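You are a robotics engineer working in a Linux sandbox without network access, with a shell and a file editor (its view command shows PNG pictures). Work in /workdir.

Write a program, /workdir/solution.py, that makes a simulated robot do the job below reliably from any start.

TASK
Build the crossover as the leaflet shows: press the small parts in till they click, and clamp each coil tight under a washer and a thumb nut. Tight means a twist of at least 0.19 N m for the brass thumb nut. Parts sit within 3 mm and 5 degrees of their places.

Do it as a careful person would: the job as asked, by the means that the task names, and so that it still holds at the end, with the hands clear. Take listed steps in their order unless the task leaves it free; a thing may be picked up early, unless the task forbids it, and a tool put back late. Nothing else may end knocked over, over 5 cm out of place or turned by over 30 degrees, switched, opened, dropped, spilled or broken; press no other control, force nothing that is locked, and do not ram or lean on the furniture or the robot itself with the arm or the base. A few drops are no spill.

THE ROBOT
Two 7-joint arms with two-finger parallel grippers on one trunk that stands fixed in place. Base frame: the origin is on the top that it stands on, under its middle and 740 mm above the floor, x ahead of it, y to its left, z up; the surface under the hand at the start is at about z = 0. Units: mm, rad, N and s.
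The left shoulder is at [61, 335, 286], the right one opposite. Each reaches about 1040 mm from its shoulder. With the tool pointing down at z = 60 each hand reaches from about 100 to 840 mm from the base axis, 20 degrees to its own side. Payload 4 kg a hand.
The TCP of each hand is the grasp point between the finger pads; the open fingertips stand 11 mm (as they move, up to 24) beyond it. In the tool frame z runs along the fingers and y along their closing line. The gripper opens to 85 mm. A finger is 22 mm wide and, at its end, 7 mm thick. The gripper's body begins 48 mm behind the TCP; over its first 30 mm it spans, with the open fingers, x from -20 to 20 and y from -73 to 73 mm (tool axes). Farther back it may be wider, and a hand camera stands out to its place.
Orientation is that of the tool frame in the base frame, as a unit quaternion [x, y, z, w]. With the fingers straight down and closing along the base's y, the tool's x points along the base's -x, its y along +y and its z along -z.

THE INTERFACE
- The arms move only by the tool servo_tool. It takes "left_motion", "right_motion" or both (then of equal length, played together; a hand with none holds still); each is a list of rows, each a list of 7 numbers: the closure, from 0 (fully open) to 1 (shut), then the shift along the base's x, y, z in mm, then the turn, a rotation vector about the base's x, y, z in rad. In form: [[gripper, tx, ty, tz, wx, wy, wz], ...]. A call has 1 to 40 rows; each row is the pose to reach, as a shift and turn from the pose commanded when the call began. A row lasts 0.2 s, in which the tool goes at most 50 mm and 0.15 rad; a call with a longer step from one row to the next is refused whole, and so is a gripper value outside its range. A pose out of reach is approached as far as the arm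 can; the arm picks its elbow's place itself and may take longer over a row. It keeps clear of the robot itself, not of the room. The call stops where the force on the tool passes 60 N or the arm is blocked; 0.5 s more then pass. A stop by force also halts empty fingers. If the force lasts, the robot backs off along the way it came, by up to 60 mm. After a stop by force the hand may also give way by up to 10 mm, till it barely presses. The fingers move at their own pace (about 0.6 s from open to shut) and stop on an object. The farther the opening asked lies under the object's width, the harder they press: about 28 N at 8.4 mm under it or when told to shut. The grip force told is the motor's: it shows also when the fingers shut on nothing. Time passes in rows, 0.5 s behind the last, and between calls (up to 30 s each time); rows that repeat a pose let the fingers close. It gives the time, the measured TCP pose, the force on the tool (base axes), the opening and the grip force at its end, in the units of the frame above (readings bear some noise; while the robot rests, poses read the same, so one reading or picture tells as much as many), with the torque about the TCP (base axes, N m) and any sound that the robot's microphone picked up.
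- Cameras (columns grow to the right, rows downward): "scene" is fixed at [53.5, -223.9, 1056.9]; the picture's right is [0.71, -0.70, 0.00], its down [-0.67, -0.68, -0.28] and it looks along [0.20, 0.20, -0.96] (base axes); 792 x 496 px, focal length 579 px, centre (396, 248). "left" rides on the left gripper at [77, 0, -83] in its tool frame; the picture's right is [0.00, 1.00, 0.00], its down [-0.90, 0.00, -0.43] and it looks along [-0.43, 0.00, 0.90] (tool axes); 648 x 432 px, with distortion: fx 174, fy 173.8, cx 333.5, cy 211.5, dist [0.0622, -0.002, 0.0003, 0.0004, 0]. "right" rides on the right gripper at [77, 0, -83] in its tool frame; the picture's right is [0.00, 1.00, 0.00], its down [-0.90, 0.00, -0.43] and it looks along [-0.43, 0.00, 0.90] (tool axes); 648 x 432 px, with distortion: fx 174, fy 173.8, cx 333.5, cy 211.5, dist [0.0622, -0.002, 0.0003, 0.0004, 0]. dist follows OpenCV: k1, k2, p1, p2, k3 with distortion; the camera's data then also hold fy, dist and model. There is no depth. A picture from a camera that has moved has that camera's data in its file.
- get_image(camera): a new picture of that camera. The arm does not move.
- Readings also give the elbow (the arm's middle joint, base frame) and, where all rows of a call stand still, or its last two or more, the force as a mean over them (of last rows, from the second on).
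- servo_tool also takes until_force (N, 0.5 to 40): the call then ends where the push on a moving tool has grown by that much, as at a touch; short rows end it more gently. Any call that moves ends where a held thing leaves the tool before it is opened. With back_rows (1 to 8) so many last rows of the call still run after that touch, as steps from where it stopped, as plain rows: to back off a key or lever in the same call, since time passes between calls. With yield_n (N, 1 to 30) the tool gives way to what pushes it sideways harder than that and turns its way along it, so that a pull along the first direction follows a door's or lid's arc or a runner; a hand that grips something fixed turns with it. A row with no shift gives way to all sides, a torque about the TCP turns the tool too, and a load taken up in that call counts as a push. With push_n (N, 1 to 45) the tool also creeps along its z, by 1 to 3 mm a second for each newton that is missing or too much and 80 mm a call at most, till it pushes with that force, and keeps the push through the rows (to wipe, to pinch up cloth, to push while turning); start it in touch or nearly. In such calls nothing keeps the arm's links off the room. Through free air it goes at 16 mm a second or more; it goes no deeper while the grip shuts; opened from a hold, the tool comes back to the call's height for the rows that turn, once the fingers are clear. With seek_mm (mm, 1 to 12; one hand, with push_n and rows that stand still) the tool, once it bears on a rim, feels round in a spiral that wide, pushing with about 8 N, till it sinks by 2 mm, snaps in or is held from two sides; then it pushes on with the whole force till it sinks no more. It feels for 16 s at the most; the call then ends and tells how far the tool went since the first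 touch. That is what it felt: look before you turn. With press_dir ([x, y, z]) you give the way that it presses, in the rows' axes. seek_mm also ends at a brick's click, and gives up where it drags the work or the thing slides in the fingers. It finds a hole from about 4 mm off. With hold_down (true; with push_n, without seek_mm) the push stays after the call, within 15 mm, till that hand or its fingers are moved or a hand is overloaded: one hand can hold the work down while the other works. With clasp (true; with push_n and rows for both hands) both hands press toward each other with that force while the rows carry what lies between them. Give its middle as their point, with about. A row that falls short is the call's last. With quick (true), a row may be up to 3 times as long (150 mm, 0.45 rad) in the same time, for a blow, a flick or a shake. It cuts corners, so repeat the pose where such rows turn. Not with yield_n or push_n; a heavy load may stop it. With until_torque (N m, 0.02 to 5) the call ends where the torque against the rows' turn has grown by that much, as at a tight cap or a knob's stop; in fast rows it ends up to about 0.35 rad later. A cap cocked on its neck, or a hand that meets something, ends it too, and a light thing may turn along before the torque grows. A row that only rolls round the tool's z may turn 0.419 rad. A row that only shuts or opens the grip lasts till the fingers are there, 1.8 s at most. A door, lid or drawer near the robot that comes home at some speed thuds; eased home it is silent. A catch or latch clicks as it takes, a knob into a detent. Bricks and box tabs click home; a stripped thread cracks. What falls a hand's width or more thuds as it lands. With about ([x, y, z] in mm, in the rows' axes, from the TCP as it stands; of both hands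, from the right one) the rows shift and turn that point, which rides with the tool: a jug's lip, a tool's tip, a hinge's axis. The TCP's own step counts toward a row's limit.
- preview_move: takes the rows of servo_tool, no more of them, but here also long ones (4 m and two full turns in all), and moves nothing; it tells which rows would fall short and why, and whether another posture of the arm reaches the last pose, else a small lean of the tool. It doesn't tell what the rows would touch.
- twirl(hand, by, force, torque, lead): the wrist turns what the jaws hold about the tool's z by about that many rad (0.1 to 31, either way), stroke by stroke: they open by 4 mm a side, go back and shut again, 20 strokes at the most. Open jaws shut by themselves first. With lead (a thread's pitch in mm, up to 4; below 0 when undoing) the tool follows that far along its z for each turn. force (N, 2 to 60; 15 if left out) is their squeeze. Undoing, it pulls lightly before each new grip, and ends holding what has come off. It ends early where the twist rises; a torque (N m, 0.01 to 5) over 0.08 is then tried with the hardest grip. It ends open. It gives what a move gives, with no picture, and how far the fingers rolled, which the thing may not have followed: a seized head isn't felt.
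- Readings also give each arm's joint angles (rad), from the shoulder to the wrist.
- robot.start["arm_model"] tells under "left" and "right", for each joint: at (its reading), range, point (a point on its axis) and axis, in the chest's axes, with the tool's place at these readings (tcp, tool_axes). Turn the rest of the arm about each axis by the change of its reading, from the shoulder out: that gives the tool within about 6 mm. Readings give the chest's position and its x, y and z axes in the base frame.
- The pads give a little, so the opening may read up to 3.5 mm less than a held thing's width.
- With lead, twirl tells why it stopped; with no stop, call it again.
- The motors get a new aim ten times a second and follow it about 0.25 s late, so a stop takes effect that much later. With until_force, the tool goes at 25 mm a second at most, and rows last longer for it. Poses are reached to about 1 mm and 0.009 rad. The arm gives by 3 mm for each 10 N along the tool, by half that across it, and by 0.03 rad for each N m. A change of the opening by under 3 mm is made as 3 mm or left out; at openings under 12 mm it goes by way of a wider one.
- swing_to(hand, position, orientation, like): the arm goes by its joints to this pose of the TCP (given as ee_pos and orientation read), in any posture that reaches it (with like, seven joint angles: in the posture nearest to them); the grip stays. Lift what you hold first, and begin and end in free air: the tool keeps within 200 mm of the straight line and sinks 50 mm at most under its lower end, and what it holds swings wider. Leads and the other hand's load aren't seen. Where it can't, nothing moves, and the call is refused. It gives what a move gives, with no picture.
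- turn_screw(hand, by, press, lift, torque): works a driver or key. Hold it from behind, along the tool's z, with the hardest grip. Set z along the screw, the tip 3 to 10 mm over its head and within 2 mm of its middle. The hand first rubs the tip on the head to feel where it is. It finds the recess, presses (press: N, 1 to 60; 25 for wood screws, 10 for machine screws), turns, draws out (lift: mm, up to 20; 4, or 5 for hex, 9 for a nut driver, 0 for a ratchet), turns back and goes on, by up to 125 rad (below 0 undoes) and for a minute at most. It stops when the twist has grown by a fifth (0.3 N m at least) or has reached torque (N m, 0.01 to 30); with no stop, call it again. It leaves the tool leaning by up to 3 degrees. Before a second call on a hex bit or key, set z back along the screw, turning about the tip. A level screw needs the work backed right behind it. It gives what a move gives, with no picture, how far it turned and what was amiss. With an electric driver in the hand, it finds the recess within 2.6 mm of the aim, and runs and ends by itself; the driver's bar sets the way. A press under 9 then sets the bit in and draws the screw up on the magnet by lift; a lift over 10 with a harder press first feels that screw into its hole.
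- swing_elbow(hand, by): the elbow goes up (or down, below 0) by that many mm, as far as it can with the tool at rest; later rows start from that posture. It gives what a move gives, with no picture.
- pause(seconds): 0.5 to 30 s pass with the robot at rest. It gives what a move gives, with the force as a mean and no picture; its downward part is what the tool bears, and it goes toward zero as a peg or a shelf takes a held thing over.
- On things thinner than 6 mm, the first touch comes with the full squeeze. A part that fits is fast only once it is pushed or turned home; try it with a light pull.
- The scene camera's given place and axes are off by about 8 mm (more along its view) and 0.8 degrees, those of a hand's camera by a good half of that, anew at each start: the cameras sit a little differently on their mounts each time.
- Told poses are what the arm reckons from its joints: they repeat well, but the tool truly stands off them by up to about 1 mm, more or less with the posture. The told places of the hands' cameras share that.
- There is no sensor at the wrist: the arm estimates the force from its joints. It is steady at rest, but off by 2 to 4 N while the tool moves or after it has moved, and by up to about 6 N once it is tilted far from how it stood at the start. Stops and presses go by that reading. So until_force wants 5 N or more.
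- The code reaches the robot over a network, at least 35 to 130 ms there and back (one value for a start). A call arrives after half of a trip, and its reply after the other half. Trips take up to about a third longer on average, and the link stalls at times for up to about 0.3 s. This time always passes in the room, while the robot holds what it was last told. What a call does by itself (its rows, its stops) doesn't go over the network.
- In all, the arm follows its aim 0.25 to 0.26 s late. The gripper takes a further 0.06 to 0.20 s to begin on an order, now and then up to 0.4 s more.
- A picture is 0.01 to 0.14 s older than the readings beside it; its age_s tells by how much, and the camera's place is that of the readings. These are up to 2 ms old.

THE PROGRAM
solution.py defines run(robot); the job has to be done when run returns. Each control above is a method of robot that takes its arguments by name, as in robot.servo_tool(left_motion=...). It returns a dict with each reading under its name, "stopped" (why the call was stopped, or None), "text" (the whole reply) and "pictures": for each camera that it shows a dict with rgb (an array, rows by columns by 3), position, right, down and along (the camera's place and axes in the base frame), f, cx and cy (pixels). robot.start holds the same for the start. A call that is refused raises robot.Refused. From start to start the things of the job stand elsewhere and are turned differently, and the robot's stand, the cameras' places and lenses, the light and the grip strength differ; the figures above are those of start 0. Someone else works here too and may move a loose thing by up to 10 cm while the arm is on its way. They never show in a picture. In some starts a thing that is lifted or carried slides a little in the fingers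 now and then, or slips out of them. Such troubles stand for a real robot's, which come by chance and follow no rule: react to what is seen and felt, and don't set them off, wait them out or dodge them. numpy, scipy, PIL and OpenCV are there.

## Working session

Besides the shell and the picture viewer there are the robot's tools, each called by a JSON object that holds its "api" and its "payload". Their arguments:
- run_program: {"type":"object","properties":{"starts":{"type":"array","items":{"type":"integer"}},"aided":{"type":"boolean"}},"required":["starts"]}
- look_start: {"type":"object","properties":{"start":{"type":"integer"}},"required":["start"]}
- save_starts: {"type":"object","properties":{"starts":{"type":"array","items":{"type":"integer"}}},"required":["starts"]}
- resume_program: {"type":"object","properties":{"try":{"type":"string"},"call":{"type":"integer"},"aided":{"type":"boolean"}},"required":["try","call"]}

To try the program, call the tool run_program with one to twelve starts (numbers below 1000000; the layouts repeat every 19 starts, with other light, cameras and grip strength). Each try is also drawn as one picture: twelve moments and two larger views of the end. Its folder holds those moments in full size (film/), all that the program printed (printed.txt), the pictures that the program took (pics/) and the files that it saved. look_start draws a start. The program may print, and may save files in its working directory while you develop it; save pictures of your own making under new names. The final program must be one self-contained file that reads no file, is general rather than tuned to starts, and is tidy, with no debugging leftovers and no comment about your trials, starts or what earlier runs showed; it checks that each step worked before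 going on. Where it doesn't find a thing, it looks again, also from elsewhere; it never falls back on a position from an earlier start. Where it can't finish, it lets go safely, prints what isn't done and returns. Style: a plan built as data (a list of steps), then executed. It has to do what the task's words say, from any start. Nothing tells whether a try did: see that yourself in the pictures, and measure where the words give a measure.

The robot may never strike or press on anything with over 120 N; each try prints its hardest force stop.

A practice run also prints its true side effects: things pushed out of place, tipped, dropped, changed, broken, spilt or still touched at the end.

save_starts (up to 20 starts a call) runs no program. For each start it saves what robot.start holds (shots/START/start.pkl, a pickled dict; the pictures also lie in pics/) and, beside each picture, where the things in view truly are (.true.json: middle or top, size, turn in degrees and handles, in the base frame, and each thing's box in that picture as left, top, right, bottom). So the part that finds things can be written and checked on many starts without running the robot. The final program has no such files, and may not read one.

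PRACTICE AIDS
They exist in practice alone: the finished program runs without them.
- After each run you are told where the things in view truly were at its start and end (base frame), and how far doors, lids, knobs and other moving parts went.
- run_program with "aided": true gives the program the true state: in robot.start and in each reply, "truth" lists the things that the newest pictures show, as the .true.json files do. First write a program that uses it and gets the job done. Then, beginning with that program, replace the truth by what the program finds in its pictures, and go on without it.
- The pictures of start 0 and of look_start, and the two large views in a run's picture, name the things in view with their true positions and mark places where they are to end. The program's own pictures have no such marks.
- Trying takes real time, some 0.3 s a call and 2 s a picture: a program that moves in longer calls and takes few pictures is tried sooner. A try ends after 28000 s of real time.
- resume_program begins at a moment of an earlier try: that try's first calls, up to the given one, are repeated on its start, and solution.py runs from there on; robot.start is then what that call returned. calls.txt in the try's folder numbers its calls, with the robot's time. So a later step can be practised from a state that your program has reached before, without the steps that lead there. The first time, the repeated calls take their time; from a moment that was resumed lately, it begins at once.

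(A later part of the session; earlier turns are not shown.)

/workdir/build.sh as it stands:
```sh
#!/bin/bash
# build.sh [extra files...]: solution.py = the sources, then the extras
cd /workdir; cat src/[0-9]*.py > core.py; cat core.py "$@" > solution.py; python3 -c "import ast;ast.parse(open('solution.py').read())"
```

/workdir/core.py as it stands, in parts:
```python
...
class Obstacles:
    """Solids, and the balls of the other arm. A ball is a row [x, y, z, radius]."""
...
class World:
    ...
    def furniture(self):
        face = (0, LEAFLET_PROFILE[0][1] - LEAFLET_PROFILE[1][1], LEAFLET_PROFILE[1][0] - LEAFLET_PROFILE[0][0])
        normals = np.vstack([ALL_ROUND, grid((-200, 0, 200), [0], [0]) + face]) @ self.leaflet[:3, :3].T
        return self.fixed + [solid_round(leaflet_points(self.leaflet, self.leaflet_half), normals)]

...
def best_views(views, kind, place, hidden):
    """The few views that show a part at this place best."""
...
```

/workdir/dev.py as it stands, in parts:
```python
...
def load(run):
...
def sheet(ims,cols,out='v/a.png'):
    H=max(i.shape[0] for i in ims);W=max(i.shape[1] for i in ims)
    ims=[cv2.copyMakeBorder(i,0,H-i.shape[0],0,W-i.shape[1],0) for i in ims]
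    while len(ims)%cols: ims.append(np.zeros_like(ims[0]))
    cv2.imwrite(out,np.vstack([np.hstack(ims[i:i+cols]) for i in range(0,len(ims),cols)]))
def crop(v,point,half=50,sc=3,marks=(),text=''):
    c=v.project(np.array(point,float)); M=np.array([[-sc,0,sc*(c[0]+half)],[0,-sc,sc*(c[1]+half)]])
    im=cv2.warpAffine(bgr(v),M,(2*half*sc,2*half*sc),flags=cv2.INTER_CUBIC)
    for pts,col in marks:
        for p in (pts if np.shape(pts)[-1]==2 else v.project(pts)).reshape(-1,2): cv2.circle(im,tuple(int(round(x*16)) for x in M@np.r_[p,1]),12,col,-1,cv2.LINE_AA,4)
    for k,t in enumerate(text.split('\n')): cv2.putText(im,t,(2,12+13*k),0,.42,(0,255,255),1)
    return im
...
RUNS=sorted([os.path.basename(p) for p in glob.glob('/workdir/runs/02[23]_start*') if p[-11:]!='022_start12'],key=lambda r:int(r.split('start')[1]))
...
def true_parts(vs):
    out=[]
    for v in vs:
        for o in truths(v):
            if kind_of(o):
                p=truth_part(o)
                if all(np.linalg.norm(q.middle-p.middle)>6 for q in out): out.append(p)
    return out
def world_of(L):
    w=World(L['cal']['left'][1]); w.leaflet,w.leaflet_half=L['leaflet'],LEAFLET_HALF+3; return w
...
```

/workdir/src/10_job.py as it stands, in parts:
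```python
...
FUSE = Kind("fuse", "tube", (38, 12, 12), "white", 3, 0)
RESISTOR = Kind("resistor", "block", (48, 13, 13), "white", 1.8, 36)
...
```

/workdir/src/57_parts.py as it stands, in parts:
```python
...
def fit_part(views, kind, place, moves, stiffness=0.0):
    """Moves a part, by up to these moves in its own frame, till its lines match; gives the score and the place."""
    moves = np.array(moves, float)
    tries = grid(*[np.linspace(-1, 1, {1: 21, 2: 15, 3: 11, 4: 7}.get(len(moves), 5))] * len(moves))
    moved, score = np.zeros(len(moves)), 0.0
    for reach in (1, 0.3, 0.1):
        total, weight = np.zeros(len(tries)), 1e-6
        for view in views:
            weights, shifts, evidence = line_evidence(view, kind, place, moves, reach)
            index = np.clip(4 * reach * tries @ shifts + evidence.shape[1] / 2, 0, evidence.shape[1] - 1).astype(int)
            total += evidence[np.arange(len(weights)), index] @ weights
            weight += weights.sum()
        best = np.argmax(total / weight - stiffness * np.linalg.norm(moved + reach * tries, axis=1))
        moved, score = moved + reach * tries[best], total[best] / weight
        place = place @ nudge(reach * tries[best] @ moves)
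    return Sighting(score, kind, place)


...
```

```bash
cd /workdir && cat src/70_build.py; echo -----; cat dev.py t15.py p15.sh; echo ----; cat xtruth.py xlog.py xaid.py
```

```text
# ---------------------------------------------------------------- building

HIGH = 335
UNSEEN_BENCH = box_solid(-2000, 2000, -2000, 2000, 280)
ATTEMPTS = 12
# Calibration poses over the board, and the places that each hand surveys: for the left hand, in the board's frame.
BOARD_VIEWS = [(0, 35, 105, 0, 0), (0, 10, 95, 0, 0.35), (-15, 0, 100, 0.8, -0.3), (0, 0, 130, 1.2, 0),
               (20, 0, 100, 1.57, 0), (0, -25, 100, 2.6, -0.1)]
SURVEY_POINTS = [(-60, -230), (-260, -200), (-280, -10), (-290, 170), (-100, 50)]


class Builder:
    def __init__(self, robot):
        self.rig = Rig(robot)
        self.world = self.planner = None

    # ---- getting about

    def space(self, hand, opening):
        solids = self.world.solids(hand.part) if self.world else ROBOT_SOLIDS + [UNSEEN_BENCH]
        obstacles = Obstacles(solids + [BENCH_TOP], hand.other.chain.balls(hand.other.angles))
        return Space(hand, obstacles, opening, hand.part and hand.part.kind, hand.held)

    def travel(self, hand, goals, margin=10):
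        """Goes to the first of these poses to which there is a free way; tells whether there was one."""
        space = self.space(hand, hand.opening)
        for goal in goals:
            route = space.gap(goal) > margin and space.route(hand.pose, hand.angles, goal)
            if route:
                hand.drive(route)
                return True
        return False

    def choose_berth(self, hand):
        space = Space(hand, Obstacles(self.world.solids()), FULL_OPENING)
        berths = [hand.chain.upright([-angle, 0, 0, 0, 0, 0, 0], radius, HIGH)
                  for angle, radius in itertools.product((0.9, 0.5, 0.1, -0.2), (400, 330, 270))]
        hand.berth = max(berths, key=lambda berth: min(space.posture_gap(berth), 30))

    def park(self, hand):
        if not hand.parked:
            goal = tool_pose(hand.chain.forward(hand.berth)[0])
            route = self.space(hand, hand.opening).route(hand.pose, hand.angles, goal, endings=[(goal, hand.berth, hand.berth)])
            if route is None:
                raise Trouble(f"the {hand.name} hand has no way out of the other's way")
            hand.drive(route)

    def look_over(self, hand, point, height=250, turn=0.0):
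        """A picture from straight over a point; None if this hand can't get there."""
        self.park(hand.other)
        poses = []
        for up, yaw in itertools.product((0, 90), (0, 0.8, -0.8, 1.6, -1.6, 2.4, -2.4, np.pi)):
            pose = np.array([0, 0, 0, hand.pose[3] + turn + yaw, -0.1, 0])
            pose[:3] = np.r_[point[:2], height + up] - apply(tool_frame(pose), CAMERA_MOUNT[:3, 3])
            poses.append(pose)
        if not self.travel(hand, poses, margin=30):
            return None
        if hand.opening < FULL_OPENING - 5:
            hand.set_opening(FULL_OPENING)
        return hand.look()

    # ---- finding things

    def find_bench(self):
        """Looks for the board from high up; till the room is known, the hands only go straight inward."""
        for hand in self.rig.hands:
            hand.aim_opening(FULL_OPENING)
            hand.go(at_height(hand.pose, HIGH))
        views = []
        for x, y, tilt in ((330, 150, -0.1), (360, 130, -0.4), (350, 260, -0.3)):
            for hand in sorted(self.rig.hands, key=lambda hand: hand.side * hand.pose[1]):
                space = self.space(hand, hand.opening)
                for yaw in (0, 0.4, -0.4, 0.8, -0.8):
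                    pose = np.array([x, y * hand.side, HIGH, yaw * hand.side, tilt, 0])
                    if space.follow(hand.angles, hand.pose, pose, 10) is not None:
                        hand.go(pose)
                        break
                views.append((hand, hand.look()))
            board = find_board([view for _, view in views])
            if board is not None:
                self.world = World(board)
                self.planner = Planner(self.rig, self.world)
                for hand in self.rig.hands:
                    self.choose_berth(hand)
                return views
        raise Trouble("the board is nowhere to be seen")

    def calibrate_hand(self, hand):
        self.park(hand.other)
        board, views = self.world.board, []
        for up in (0, 25, 50):
            for x, y, z, yaw, tilt in BOARD_VIEWS:
                pose = np.r_[apply(board, (x * hand.side, y, z + up)), heading(board[:3, 1]) + yaw * hand.side, tilt, 0]
                if self.travel(hand, [pose, raised(pose, 40)]):
                    views.append(hand.look())
            fit = calibrate(views, board) if len(views) >= 4 else None
            if fit:
                hand.mount, hand.board = fit
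                return views
        raise Trouble(f"the {hand.name} camera doesn't make out the board's print")

    def survey(self, hand, height=250, turn=0.0):
        views = [self.look_over(hand, apply(self.world.board, (x * hand.side, y, 0)), height, turn)
                 for x, y in SURVEY_POINTS]
        return [view for view in views if view]

    def prepare(self):
        views = self.find_bench()
        left, right = self.rig.hands
        close = self.calibrate_hand(left) + self.calibrate_hand(right)
        for hand, view in views:
            view.mount = hand.mount
        self.world = self.planner.world = World(left.board)
        self.world.leaflet, self.world.leaflet_half = find_leaflet(self.world, close + [view for _, view in views]), LEAFLET_HALF + 3
        update_parts(self.world, self.survey(right) + self.survey(left))

    def search_near(self, hand, point):
        """Looks round a point from two sides and takes in what lies there now."""
        views = [self.look_over(hand, point, 230), self.look_over(hand, point + (45, 0, 0), 210, 1.2 * hand.side)]
        update_parts(self.world, [view for view in views if view])

    def search(self, kind):
        for (height, turn), hand in itertools.product(((220, 0.8), (300, -0.8)), self.rig.hands):
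            if self.world.loose(kind):
                return
            update_parts(self.world, self.survey(hand, height, turn * hand.side))
            self.search_near(hand, self.world.board[:3, 3])
        if not self.world.loose(kind):
            raise Trouble(f"no {kind.name} is to be seen")

    # ---- taking and laying down

    def pick(self, move):
        """Takes the part; tells False if it no longer lies as the move was planned."""
        hand, part, grasp = move.hand, move.part, move.grasp
        self.park(hand.other)
        hand.drive(move.route, grasp.opening)
        if not measure_part(self.world, part, hand.look()):
            self.world.parts.remove(part)
            self.search_near(hand, part.middle)
            return False
        pose = facing_like(tool_pose(part.place @ inverse(grasp.held)), grasp.pose)
        obstacles = self.planner.obstacles(hand, part, more=())
        if (np.abs((pose - grasp.pose) / (8, 8, 3, 0.15, 0.1, 0.1)).max() > 1
                or grasp_gap(hand, obstacles, pose, grasp.width, grasp.opening) < 0.5):
            return False
        hand.go(raised(pose, HOVER - 8))
        if hand.feel_to(pose) and hand.feel_to(pose) and hand.pose[2] > pose[2] + 2:
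            self.world.parts.remove(part)
            raise Trouble(f"the fingers met something on the way down to the {part.kind.name}", part.middle)
        hand.set_opening(0)
        if not -3.6 < hand.opening - grasp.width < 1.6:
            hand.set_opening(grasp.opening)
            self.world.parts.remove(part)
            raise Trouble(f"the fingers didn't get the {part.kind.name} squarely", part.middle)
        hand.part, hand.held = part, centred(inverse(hand.tool) @ part.place, grasp.held)
        hand.held = measure_held(hand, hand.look(), first=True)
        hand.go(raised(pose, HOVER), 12.0)
        return True

    def carry(self, hand, goals, hover, fitting=""):
        """Brings the held part over one of the goals and tells which; None if none can be had."""
        found = self.planner.delivery(hand, hand.part, hand.held, hand.opening, hand.pose, hand.angles,
                                      goals, hover, fitting)
        if found is None:
            return None
        hand.drive(found[1])
        if hand.opening < min(hand.part.kind.size) - 4:
            raise Trouble(f"the {hand.part.kind.name} slipped out of the fingers")
        return found[0]

    def let_go(self, hand):
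        hand.part.place = hand.tool @ hand.held
        hand.part = hand.held = None
        hand.set_opening(hand.opening + 9)

    def lay_down(self, hand, places):
        part = hand.part
        for place in places:
            goal = self.carry(hand, tool_poses_at(place, part.kind, hand.held, RESTING_TILTS), HOVER)
            if goal is not None:
                hand.feel_to(raised(goal, -0.5), force=8)
                self.let_go(hand)
                part.place = place
                hand.go(raised(hand.pose, HOVER), 12.0)
                return
        raise Trouble(f"there is no room to lay the {part.kind.name} down")

    # ---- the leaflet's actions; each begins with the part in the hand

    def over_seat(self, hand, step):
        """Holds the part over its seat, allowing for any slide; gives the tool's pose at the seat."""
        hover = seat_hover(step)
        goal = self.carry(hand, seat_poses(step, hand.board, hand.held), hover, step.fitting)
        if goal is None:
            raise Trouble(f"there is no way to bring the {step.kind.name} to {step.fitting}")
        seat = tool_frame(goal) @ hand.held
        hand.held = measure_held(hand, hand.look())
        goal = tool_pose(seat @ inverse(hand.held))
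        hand.go(raised(goal, hover - 3))
        self.rig.sounds.clear()
        return goal

    def lower(self, hand, goal, within):
        """Lowers the part with a light touch till it is within a height of its seat."""
        for _ in range(2):
            hand.feel_to(raised(goal, -1), step=2.5)
            if hand.pose[2] < goal[2] + within:
                return True
        return False

    def feel_in(self, hand, goal, within):
        """Lowers the part onto its stud or into its holes, feeling round for them if it bears on a rim."""
        if self.lower(hand, goal, within):
            return
        hand.servo([tool_pose(hand.aim)] * 2, push_n=9, seek_mm=4, press_dir=[0, 0, -1])
        hand.aim = hand.tool
        if not self.lower(hand, np.r_[hand.pose[:2], goal[2:]], within):
            raise Trouble(f"the {hand.part.kind.name} doesn't find its way in")

    def press_home(self, hand, step, part):
        """Presses on the part's top with the shut fingertips till it clicks."""
        top = apply(hand.board, step.seat) + UP * step.kind.size[2] / 2
        pose = np.r_[top + UP * fingertip(0), hand.pose[3], 0, 0]
        hand.go(raised(hand.pose, step.kind.size[2] + 14), 12.0)
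        hand.aim_opening(0)
        hand.go(raised(pose, 24))
        hand.go(raised(pose, 11))
        for force in (24, 36):
            hand.feel_to(raised(pose, -0.5 * force - 2), force, step=1.5)
            if self.rig.heard("snap", "click"):
                return
        part.fitting = None
        raise Trouble(f"the {step.kind.name} doesn't click in", part.middle)

    def clip_in(self, hand, step):
        part, goal = hand.part, self.over_seat(hand, step)
        along = hand.board[:3, 0]
        for shift in (0, 1.5, -1.5):
            aim = np.r_[goal[:3] + shift * along, goal[3:]]
            if shift:
                hand.go(raised(aim, seat_hover(step) - 3))
            if self.lower(hand, raised(aim, 3), 4.5):
                break
        else:
            raise Trouble(f"the {step.kind.name} doesn't lie down in its clip")
        self.let_go(hand)
        if not self.rig.heard("snap", "click"):
            self.press_home(hand, step, part)

    def plug_in(self, hand, step):
        part, goal = hand.part, self.over_seat(hand, step)
        self.feel_in(hand, goal, 6.5)
        if not self.rig.heard("snap", "click"):
            hand.feel_to(np.r_[hand.pose[:2], goal[2] - 6, goal[3:]], force=20, step=1.5)
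        self.let_go(hand)
        if not self.rig.heard("snap", "click"):
            self.press_home(hand, step, part)

    def slide_on(self, hand, step):
        self.feel_in(hand, self.over_seat(hand, step), 2.5)
        self.let_go(hand)

    def screw_on(self, hand, step):
        goal = self.over_seat(hand, step)
        self.feel_in(hand, goal, seat_hover(step) - 6)
        width = hand.opening
        self.let_go(hand)
        for _ in range(7):
            reply = hand.call("twirl", hand=hand.name, by=31, force=15, torque=NUT_TORQUE, lead=THREAD_PITCH)
            print("   twirl", reply["stopped"], reply.get("fingers rolled"), (hand.pose[:3] - goal[:3]).round(1))
            if reply["stopped"] or hand.pose[2] < goal[2] - 1.5:
                break
        hand.set_opening(0)
        log = [(round(hand.opening, 2), hand.reading("wrist_torque")[2])]
        for _ in range(8):
            hand.servo([tool_pose(hand.aim) - (0, 0, 0, 0.06, 0, 0)] * 3)
            log.append((round(hand.opening, 2), hand.reading("wrist_torque")[2]))
        hand.set_opening(width + 10)
        print("   tighten", width, log, hand.reading("wrist_torque")[2], self.rig.sounds[-12:])

    # ---- a whole step

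    def try_step(self, step):
        """One pick and place; tells whether it finished the step."""
        self.search(step.kind)
        move = self.planner.choose(step)
        hand, part = move.hand, move.part
        if not self.pick(move):
            return False
        if move.rest is not None:
            self.lay_down(hand, itertools.chain([move.rest], self.planner.free_places(part)))
            return False
        getattr(self, step.action)(hand, step)
        part.place, part.fitting = hand.board @ frame(step.seat), step.fitting
        hand.go(raised(hand.pose, HOVER), 12.0)
        if not is_seated(part, hand.look()):
            self.world.parts.remove(part)
            raise Trouble(f"the {step.kind.name} doesn't sit as it should", part.middle)
        return True

    def recover(self, where):
        """Frees the working hand, lays down what it holds and looks again where things may have changed."""
        for hand in self.rig.hands:
            if hand.parked:
                continue
            if hand.part and hand.opening < min(hand.part.kind.size) - 4:
                self.world.parts.remove(hand.part)
                where, hand.part, hand.held = hand.pose[:3], None, None
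            hand.go(raised(hand.pose, max(0, 60 - hand.pose[2])), 12.0)
            if hand.part:
                hand.part.place = hand.tool @ hand.held
                self.lay_down(hand, self.planner.free_places(hand.part))
            if where is not None:
                self.search_near(hand, where)
            return

    def do(self, step):
        trouble = None
        for _ in range(ATTEMPTS):
            try:
                if trouble:
                    self.recover(trouble.where)
                trouble = None
                if self.try_step(step):
                    return
            except Trouble as error:
                print(f"{step.fitting}: {error}")
                trouble = error
        raise Trouble(f"the {step.kind.name} could not be fitted")

    def stand_clear(self):
        """Lays down whatever is still held and takes both hands away."""
        for hand in self.rig.hands:
            try:
                if hand.part:
                    self.recover(None)
                self.park(hand)
            except Trouble as trouble:
                print(trouble)


def run(robot):
    builder, todo = Builder(robot), list(PLAN)
    try:
        builder.prepare()
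        while todo:
            builder.do(todo[0])
            todo.pop(0)
    except Trouble as trouble:
        print(f"Stopped: {trouble}")
    if builder.world:
        builder.stand_clear()
    for step in todo:
        print(f"Not done: {step.kind.name} at {step.fitting}")
    if not todo:
        print("The crossover is built.")
-----
import pickle,cv2,numpy as np,json,glob,sys,os
import core
from core import *
np.set_printoptions(suppress=True,linewidth=180,precision=2)
exec(open('/workdir/xtruth.py').read())
KIND={s.kind.name:s.kind for s in PLAN}
def load(run):
    L=pickle.load(open(f'/workdir/runs/{run}/log.pkl','rb'))
    files=[f for f in sorted(glob.glob(f'/workdir/runs/{run}/pics/*.png'),key=lambda f:int(os.path.basename(f).split('_')[0])) if not os.path.basename(f).startswith('000')]
    files=files[len(files)-len(L['views']):]
    vs=[]
    for d,f in zip(L['views'],files):
        assert d['hand'] in f,(d['hand'],f)
        v=View.__new__(View); v.__dict__.update(d); v.file=f; v.rgb=cv2.imread(f)[...,::-1].astype(np.float32); v.mount=L['cal'][d['hand']][0]; v.board=L['cal'][d['hand']][1]; vs.append(v)
    for h in ('left','right'):
        b=bench_colour([v for v in vs if v.hand==h and v.caller=='calibrate_hand'] or [v for v in vs if v.hand==h],L['cal'][h][1])
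        for v in vs:
            if v.hand==h: v.bench=b
    return L,vs
def bgr(v): return np.ascontiguousarray(v.rgb[...,::-1].clip(0,255).astype(np.uint8))
def sheet(ims,cols,out='v/a.png'):
    H=max(i.shape[0] for i in ims);W=max(i.shape[1] for i in ims)
    ims=[cv2.copyMakeBorder(i,0,H-i.shape[0],0,W-i.shape[1],0) for i in ims]
    while len(ims)%cols: ims.append(np.zeros_like(ims[0]))
    cv2.imwrite(out,np.vstack([np.hstack(ims[i:i+cols]) for i in range(0,len(ims),cols)]))
def crop(v,point,half=50,sc=3,marks=(),text=''):
    c=v.project(np.array(point,float)); M=np.array([[-sc,0,sc*(c[0]+half)],[0,-sc,sc*(c[1]+half)]])
    im=cv2.warpAffine(bgr(v),M,(2*half*sc,2*half*sc),flags=cv2.INTER_CUBIC)
    for pts,col in marks:
        for p in (pts if np.shape(pts)[-1]==2 else v.project(pts)).reshape(-1,2): cv2.circle(im,tuple(int(round(x*16)) for x in M@np.r_[p,1]),12,col,-1,cv2.LINE_AA,4)
    for k,t in enumerate(text.split('\n')): cv2.putText(im,t,(2,12+13*k),0,.42,(0,255,255),1)
    return im
def ray(v,px):
    K=np.array([[v.focal[0],0,v.centre[0]],[0,v.focal[1],v.centre[1]],[0,0,1]])
    u=cv2.undistortPointsIter(np.array([[px]],float),K,v.dist,None,None,(3,50,1e-9))[0,0]
    d=(v.tool@v.mount)[:3,:3]@np.r_[u,1]; return d/np.linalg.norm(d)
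def tri(vs,pxs):
    A=np.zeros((3,3));b=np.zeros(3)
    for v,p in zip(vs,pxs):
        d=ray(v,p);M=np.eye(3)-np.outer(d,d);A+=M;b+=M@v.eye
    x=np.linalg.solve(A,b); return x,[np.round(v.project(x)-p,1).tolist() for v,p in zip(vs,pxs)]
RUNS=sorted([os.path.basename(p) for p in glob.glob('/workdir/runs/02[23]_start*') if p[-11:]!='022_start12'],key=lambda r:int(r.split('start')[1]))
def truths(v): return v.truth['things'] if isinstance(v.truth,dict) else v.truth or []
def true_parts(vs):
    out=[]
    for v in vs:
        for o in truths(v):
            if kind_of(o):
                p=truth_part(o)
                if all(np.linalg.norm(q.middle-p.middle)>6 for q in out): out.append(p)
    return out
def world_of(L):
    w=World(L['cal']['left'][1]); w.leaflet,w.leaflet_half=L['leaflet'],LEAFLET_HALF+3; return w
COLS=[(120,120,120),(0,0,255),(0,170,0),(255,0,0),(0,160,255),(200,0,200),(160,160,0),(0,0,0)]
def scatter(sets,xr,yr,label='',size=600):
    im=np.full((size,size,3),255,np.uint8); f=lambda x,y:(int((x-xr[0])/(xr[1]-xr[0])*size),int((yr[1]-y)/(yr[1]-yr[0])*size))
    st=lambda r:0.1 if r[1]-r[0]<1.6 else 0.5
    for x in np.arange(np.ceil(xr[0]/st(xr))*st(xr),xr[1],st(xr)): cv2.line(im,f(x,yr[0]),f(x,yr[1]),(225,)*3); cv2.putText(im,f'{x:.1f}',(f(x,0)[0]-10,size-4),0,.4,0)
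    for y in np.arange(np.ceil(yr[0]/st(yr))*st(yr),yr[1],st(yr)): cv2.line(im,f(xr[0],y),f(xr[1],y),(225,)*3); cv2.putText(im,f'{y:.1f}',(2,f(0,y)[1]+4),0,.4,0)
    for i,(k,x,y) in enumerate(sets):
        for a,b in zip(x,y): cv2.circle(im,f(a,b),1,COLS[i],-1)
    for i,(k,x,y) in enumerate(sets): cv2.putText(im,k,(size-130,16+14*i),0,.45,COLS[i])
    cv2.putText(im,label,(40,14),0,.5,0); return im
from dev import *
import time
def err(s,p):
    d=inverse(p.place)@s.place; k=p.kind
    a=np.degrees(np.arccos(np.clip(abs(d[0,0]),0,1))) if k.shape=='tube' else np.degrees(np.arccos(np.clip(abs(d[2,2]),0,1))) if k.shape=='disc' else min(np.degrees(np.linalg.norm(turn_between((d@y)[:3,:3],np.eye(3)))) for y in symmetries(k))
    return s.place[:3,3]-p.middle,a
S=[]; _s=core.sight_at
def spy(*a):
    s=_s(*a)
    if s: S.append(s)
    return s
core.sight_at=spy
def report(r,w,T,t):
    good=[];bad=[]; used=set(); H=Obstacles(w.furniture())
    for q in w.parts:
        sc=max([s.score for s in S if s.place is q.place],default=9)
        p=min(T,key=lambda p:np.linalg.norm(p.middle-q.middle)); d,a=err(q,p)
        if p.kind==q.kind and np.linalg.norm(d)<15:
            used.add(id(p)); rv=max([(s.score,s.kind.name,s.place[2,:3]) for s in S if np.linalg.norm(s.place[:3,3]-p.middle)<15 and (s.kind!=q.kind or err(s,p)[1]>25)],default=(0,''),key=lambda t:t[0])
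            good.append((sc,np.linalg.norm(d),a,sc-rv[0]))
            if np.linalg.norm(d)>3 or a>5 or sc<.5 or sc-rv[0]<.06: bad.append(f'   {q.kind.name} {sc:.2f} rival {rv[0]:.2f} {rv[1:]} d {d} a {a:.0f} at {p.middle}')
        else: bad.append(f'   FALSE {q.kind.name} {sc:.2f} at B{apply(inverse(w.board),q.middle).round()} near {p.kind.name} {np.linalg.norm(d):.0f}')
    bad+=[f'   MISSED {p.kind.name} {p.middle}' for p in T if id(p) not in used and p.middle[2]<70]
    gh=[s for s in S if not overlaps(Part(s.kind,s.place),w.parts) and H.clearance(np.r_[s.place[:3,3],0][None])>2]
    gh=sorted(gh,key=lambda s:-s.score)[:2]
    g=np.array(good); print(r,len(w.parts),len(S),f'{time.time()-t:.1f}s min {g[:,0].min():.2f} med {np.median(g,axis=0)} ghosts',*[f'{s.kind.name[:6]} {s.score:.2f} {apply(inverse(w.board),s.place[:3,3]).round()}' for s in gh]); print('\n'.join(bad)) if bad else 0
if __name__=='__main__':
  for r in [RUNS[int(a)] for a in sys.argv[1:]] or RUNS:
    L,vs=load(r); w=world_of(L); t=time.time(); sv=[v for v in vs if v.caller=='look_over']; S.clear()
    w.leaflet=find_leaflet(World(w.board),[v for v in vs if v.caller in('find_bench','calibrate_hand')]); w.leaflet_half=LEAFLET_HALF+6; t=time.time()
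    update_parts(w,sv); report(r,w,true_parts(sv),t)
(python3 t15.py 0 1 2 3 4 5 6 7 8 > v/c1.txt & python3 t15.py 9 10 11 12 13 14 15 16 > v/c2.txt; wait; cat v/c1.txt v/c2.txt)
----

KINDS={'blue cap':BLUE,'yellow cap':YELLOW,'red cap':RED,'fuse':FUSE,'resistor':RESISTOR,'plug':PLUG,'large copper':LARGE_COIL,'small copper':SMALL_COIL,'clamp washer':WASHER,'thumb nut':NUT}
def kind_of(o): return next((k for n,k in KINDS.items() if n in o['name']),None)
def truth_part(o):
    k=kind_of(o); c=np.array(o['centre']); y=np.radians(o['yaw'])
    if k.shape=='block':
        P=level_frame(*c,y)@frame((0,0,0),spin((1,0,0),np.radians(o['tilt'])))@frame((0,0,4))
        if abs(o['tilt']-90)<3: P[2,3]=round((c[2]-k.size[1]/2)/12)*12+k.size[1]/2
    else:
        P=level_frame(*c,y); h=k.size[2]/2; z=round((c[2]-h)/12)*12+h
        if abs(z-c[2])<.8: P[2,3]=z
        elif k.shape=='tube' and c[2]-h<11: P=P@frame((0,0,0),spin((0,1,0),-np.radians(o['tilt'])))
    return Part(k,P)

# ---- logging of every view, for offline work
import pickle, sys, time as _time
np.set_printoptions(suppress=True, linewidth=200, precision=2)
LOG = dict(views=[], notes=[])
_look = Hand.look
def _logged_look(self):
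    reply = self.rig.robot.get_image(camera=self.name)
    v = View(reply["pictures"][self.name], self.tool[:3, 3], self.opening, self.mount, self.bench)
    v.truth = reply.get("truth"); v.index = len(LOG['views']) + 1
    d = {k: x for k, x in vars(v).items() if k != 'rgb'}
    b = BUILDER[0]
    d.update(hand=self.name, caller=sys._getframe(1).f_code.co_name, part=self.part and self.part.kind.name, held=self.held, time=self.rig.readings['time'],
             board=self.board, step=STEP[0], parts=b.world and [(p.kind.name, p.place.copy(), p.fitting) for p in b.world.parts],
             other=self.other.angles, angles=self.angles)
    LOG['views'].append(d)
    return v
Hand.look = _logged_look
BUILDER, STEP = [None], [None]
_init = Builder.__init__
def _init2(self, robot):
    _init(self, robot); BUILDER[0] = self
Builder.__init__ = _init2
_do = Builder.do
def _do2(self, step):
    STEP[0] = PLAN.index(step); print(f"-- {STEP[0]} {step.kind.name} t={self.rig.readings['time']:.0f} view {len(LOG['views'])} call {_N[0]}"); _do(self, step)
Builder.do = _do2
_pick = Builder.pick
def _pick2(self, move):
    print(f"   pick {move.hand.name} at {move.part.middle.round(0)} yaw/tilt {move.grasp.pose[3:5]} w {move.grasp.width} rank {move.grasp.rank:.1f} rest {None if move.rest is None else move.rest[:2, 3].round(0)}")
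    return _pick(self, move)
Builder.pick = _pick2
_run = run
def run(robot):
    t0 = _time.time()
    try:
        _run(robot)
    finally:
        b = BUILDER[0]
        LOG['cal'] = {h.name: (h.mount, h.board) for h in b.rig.hands}
        LOG['leaflet'] = b.world and b.world.leaflet
        LOG['start'] = {k: v for k, v in robot.start.items() if k != 'pictures'}
        pickle.dump(LOG, open('log.pkl', 'wb'))
        print('real', round(_time.time() - t0), 's; sounds', [s for s in b.rig.sounds if s not in ('', 'None')][-5:])
_TR = open('trace.txt', 'w'); _N = [0]
_call = Rig.call
def _call2(self, control, **a):
    _N[0] += 1; _t = _time.time()
    try: r = _call(self, control, **a)
    except Trouble as e:
        print(_N[0], control, 'REFUSED', e, file=_TR, flush=True); raise
    h = next(x for x in self.hands if a.get('hand') == x.name or f'{x.name}_motion' in a)
    f = sys._getframe(1); chain = []
    while f and len(chain) < 6: chain.append(f.f_code.co_name); f = f.f_back
    rows = a.get(f'{h.name}_motion')
    print(_N[0], f"{r['time']:.1f}", f'[{_time.time() - _t:.1f}]', h.name[0], '<'.join(c for c in chain if c[0] not in '_<' and c not in ('call', 'servo')), rows and (len(rows), np.array(rows[-1])), {k: v for k, v in a.items() if k in ('until_force', 'push_n', 'seek_mm', 'until_torque')} or '',
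          '->', h.pose, 'w', h.opening, 'F', h.reading('contact_force'), 'Tz', h.reading('wrist_torque')[2], r['stopped'] or '', r.get('heard') or '',
          {k: v for k, v in r.items() if k not in KNOWN and 'mean' not in k and 'allow' not in k} or '', file=_TR, flush=True)
    return r
KNOWN = {f'{h}_{k}' for h in ('left', 'right') for k in ('ee_pos', 'orientation', 'contact_force', 'wrist_torque', 'grip_width', 'grasp_force', 'joint angles', 'elbow')} | {'time', 'stopped', 'text', 'pictures', 'truth', 'chest position', 'chest axes', 'heard'}
Rig.call = _call2
_look2 = Hand.look
def _logged_look2(self):
    _N[0] += 1; v = _look2(self); LOG['views'][-1].update(call=_N[0], caller=sys._getframe(1).f_code.co_name); return v
Hand.look = _logged_look2

def _truths(views): return [o for v in views for o in (v.truth['things'] if isinstance(v.truth, dict) else v.truth or [])]
def find_leaflet(world, views):
    lf = [o for o in _truths(views) if o['name'] == 'leaflet' and abs(apply(inverse(world.board), o['centre'])[0]) < 200]
    return level_frame(*lf[0]['centre'][:2], 0, np.radians(lf[0]['yaw']))
def update_parts(world, views):
    for o in _truths(views):
        if kind_of(o):
            p = truth_part(o)
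            if all(np.linalg.norm(q.middle - p.middle) > 6 for q in world.parts): world.parts.append(p)
def _near(kind, middle, view):
    c = [truth_part(o) for o in _truths([view]) if kind_of(o) == kind]
    return min(c, key=lambda p: np.linalg.norm(p.middle - middle), default=None)
def measure_part(world, part, view):
    p = _near(part.kind, part.middle, view)
    if p is None or np.linalg.norm(p.middle - part.middle) > 15:
        print('   not there', p and p.middle); return False
    part.place = min((p.place @ s for s in symmetries(part.kind) + ([] if part.kind.shape == 'block' else [frame((0, 0, 0), np.diag([-1., -1, 1]))])), key=lambda m: np.abs(m - part.place).sum())
    if part.kind.shape == 'disc': part.place = frame(p.middle, part.place[:3, :3] if False else _KEEP[0][:3, :3])
    return True
_mp = measure_part; _KEEP = [None]
def measure_part(world, part, view):
    _KEEP[0] = part.place; return _mp(world, part, view)
def measure_held(hand, view, first=False):
    m = (hand.tool @ hand.held)[:3, 3]
    o = min([o for o in _truths([view]) if kind_of(o) == hand.part.kind], key=lambda o: np.linalg.norm(o['centre'] - m), default=None)
    if o:
        c = apply(hand.tool @ hand.held, [0, 0, -4 if hand.part.kind.pitch else 0]); d = o['centre'] - c
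        print('   held off', d, 'yaw', o['yaw'], 'tilt', o['tilt'], 'w', hand.opening)
        if np.linalg.norm(d) > 1.6: return inverse(hand.tool) @ frame(d) @ hand.tool @ hand.held
    return hand.held
def is_seated(part, view):
    o = min([o for o in _truths([view]) if kind_of(o) == part.kind], key=lambda o: np.linalg.norm(o['centre'] - part.middle), default=None)
    print('   seated', o and (o['centre'] - part.middle, o['yaw'], o['tilt']), [s for s in BUILDER[0].rig.sounds if s not in ('', 'None')])
    return True
```

```bash
cd /workdir && sed -i 's/    return Sighting(score, kind, place)$/    return score, place/' src/57_parts.py && ./build.sh && time bash p15.sh
```

```text
022_start2 14 266 20.0s min 0.52 med [0.71 0.68 0.11 0.42] ghosts resist 0.39 [10. 27. 37.] termin 0.31 [-108.   29.   26.]
022_start3 13 259 18.1s min 0.64 med [0.71 0.59 0.01 0.53] ghosts fuse 0.59 [-111.  119.    7.] termin 0.31 [-109.  -69.   17.]
   FALSE fuse 0.68 at B[381.  44.   7.] near resistor 6
   MISSED fuse [458. 181.   6.]
   MISSED resistor [ 390.31 -309.94    6.5 ]
023_start4 14 200 14.2s min 0.49 med [0.67 0.51 0.07 0.42] ghosts termin 0.28 [-108.  -69.   17.] termin 0.21 [112. -19.  20.]
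   fuse 0.49 rival 0.25 ('washer', array([-0.,  1.,  0.])) d [-0.09  0.48  0.  ] a 4 at [ 186. -264.    6.]
022_start5 14 199 17.1s min 0.52 med [0.75 0.93 0.21 0.4 ] ghosts termin 0.29 [-108.  -69.   19.] washer 0.21 [72.  1. 26.]
023_start6 14 185 15.8s min 0.50 med [0.71 0.45 0.09 0.37] ghosts termin 0.24 [-108.  -68.   20.] large  0.20 [332.  92.  29.]
   thumb nut 0.50 rival 0.21 ('yellow capacitor', array([0., 0., 1.])) d [ 0.48 -0.99  0.  ] a 0 at [109.  227.    7.5]
023_start7 13 247 19.5s min 0.52 med [0.68 0.44 0.02 0.45] ghosts fuse 0.57 [164. -16.   6.] termin 0.30 [-113.   68.   19.]
   FALSE fuse 0.77 at B[ 155. -313.    6.] near resistor 6
   MISSED fuse [ 374. -144.    6.]
   MISSED resistor [  80.   -130.14    6.5 ]
022_start8 14 231 17.3s min 0.49 med [0.72 0.76 0.22 0.45] ghosts resist 0.66 [-288.  171.   24.] resist 0.24 [108. 103.  25.]
   resistor 0.74 rival 0.72 ('fuse', array([0., 0., 1.])) d [-0.38 -0.12  0.  ] a 1 at [ 175.05 -147.37    6.5 ]
   fuse 0.49 rival 0.19 ('washer', array([0., 1., 0.])) d [ 0.13 -0.11  0.  ] a 8 at [233.  17.   6.]
023_start9 14 270 18.6s min 0.54 med [0.67 0.83 0.12 0.42] ghosts resist 0.28 [-20. -40.  37.] washer 0.27 [-26.  21.  26.]
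   thumb nut 0.58 rival 0.57 ('washer', array([0., 0., 1.])) d [ 1.28 -0.25  0.  ] a 0 at [471.  419.    7.5]
023_start10 13 277 16.6s min 0.53 med [0.71 0.38 0.   0.52] ghosts fuse 0.54 [  14. -179.    6.] termin 0.47 [113.  -2.  27.]
   FALSE fuse 0.72 at B[393.  11.   6.] near resistor 7
   MISSED fuse [161. -45.   6.]
   MISSED resistor [ 353.32 -416.03    6.5 ]
023_start11 14 291 21.5s min 0.54 med [0.74 0.92 0.23 0.46] ghosts fuse 0.38 [-85. -22.  19.] washer 0.37 [-12.  18.  27.]
023_start12 14 188 12.5s min 0.51 med [0.7  0.75 0.1  0.39] ghosts termin 0.24 [118. -59.  18.] termin 0.19 [117. -69.  18.]
   small coil 0.65 rival 0.16 ('large coil', array([0., 0., 1.])) d [-2.89  3.03  0.  ] a 0 at [-106.  108.   10.]
023_start13 13 253 16.7s min 0.56 med [0.68 1.44 0.11 0.41] ghosts fuse 0.41 [ 381. -149.    6.] fuse 0.32 [ 372. -153.   19.]
   FALSE fuse 0.70 at B[-58. 131.   6.] near resistor 5
   MISSED fuse [ 194. -362.    6.]
   MISSED resistor [467.04  83.44   6.5 ]
023_start14 14 255 19.5s min 0.56 med [0.73 0.35 0.12 0.45] ghosts termin 0.31 [36. 44. 28.] resist 0.26 [-28.  30.  38.]
022_start15 14 293 23.1s min 0.56 med [0.71 0.55 0.05 0.45] ghosts resist 0.30 [111. 154.   6.] resist 0.26 [111. 154.   6.]
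023_start16 14 305 22.4s min 0.52 med [0.68 0.84 0.06 0.38] ghosts termin 0.34 [108.  -4.  28.] termin 0.25 [113.  80.  28.]
   thumb nut 0.62 rival 0.72 ('washer', array([0., 0., 1.])) d [ 0.87 -0.32  0.  ] a 0 at [126.  265.    7.5]
023_start17 13 283 18.3s min 0.52 med [0.66 1.39 0.03 0.44] ghosts fuse 0.53 [ 218. -178.    8.] fuse 0.32 [280. 159.  21.]
   resistor 0.79 rival 0.73 ('fuse', array([0., 0., 1.])) d [-0.13 -0.73  0.  ] a 0 at [ 410.37 -103.95    6.5 ]
   FALSE fuse 0.78 at B[387.  41.   8.] near resistor 5
   MISSED fuse [ 167. -151.    6.]
   MISSED resistor [ 385.12 -312.61    6.5 ]
023_start18 13 244 19.1s min 0.48 med [0.64 0.64 0.08 0.37] ghosts fuse 0.47 [  98. -171.    6.] termin 0.25 [-113.   46.   20.]
   FALSE fuse 0.63 at B[ 176. -276.    6.] near resistor 4
   small coil 0.49 rival 0.12 ('large coil', array([0., 0., 1.])) d [0.53 0.1  0.  ] a 0 at [287. 200.  10.]
   thumb nut 0.48 rival 0.22 ('yellow capacitor', array([0., 0., 1.])) d [-0.35  0.34  0.  ] a 0 at [203.  -35.    7.5]
   MISSED fuse [219. -79.   6.]
   MISSED resistor [ 111.56 -158.68    6.5 ]
real	2m47.488s
user	5m28.650s
sys	0m1.694s
```

```bash
cd /workdir && cat > t20.py <<'E'
from dev import *
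ims=[]
for r in [RUNS[i] for i in (1,5,8,11,15,16)]:
    L,vs=load(r); w=world_of(L); sv=[v for v in vs if v.caller=='look_over']; T=true_parts(sv); H=Obstacles(w.furniture())
    for k in (FUSE,RESISTOR):
        for p in [p for p in T if p.kind==k]:
            for v in best_views(sv,k,p.place,H)[:2]:
                ims.append(crop(v,p.middle,24,5,text=f'{r[-7:]} {k.name}'))
        
    while len(ims)%6: ims.append(ims[-1]*0)
sheet(ims,6)
E
python3 t20.py
```

```text
(no output)
```

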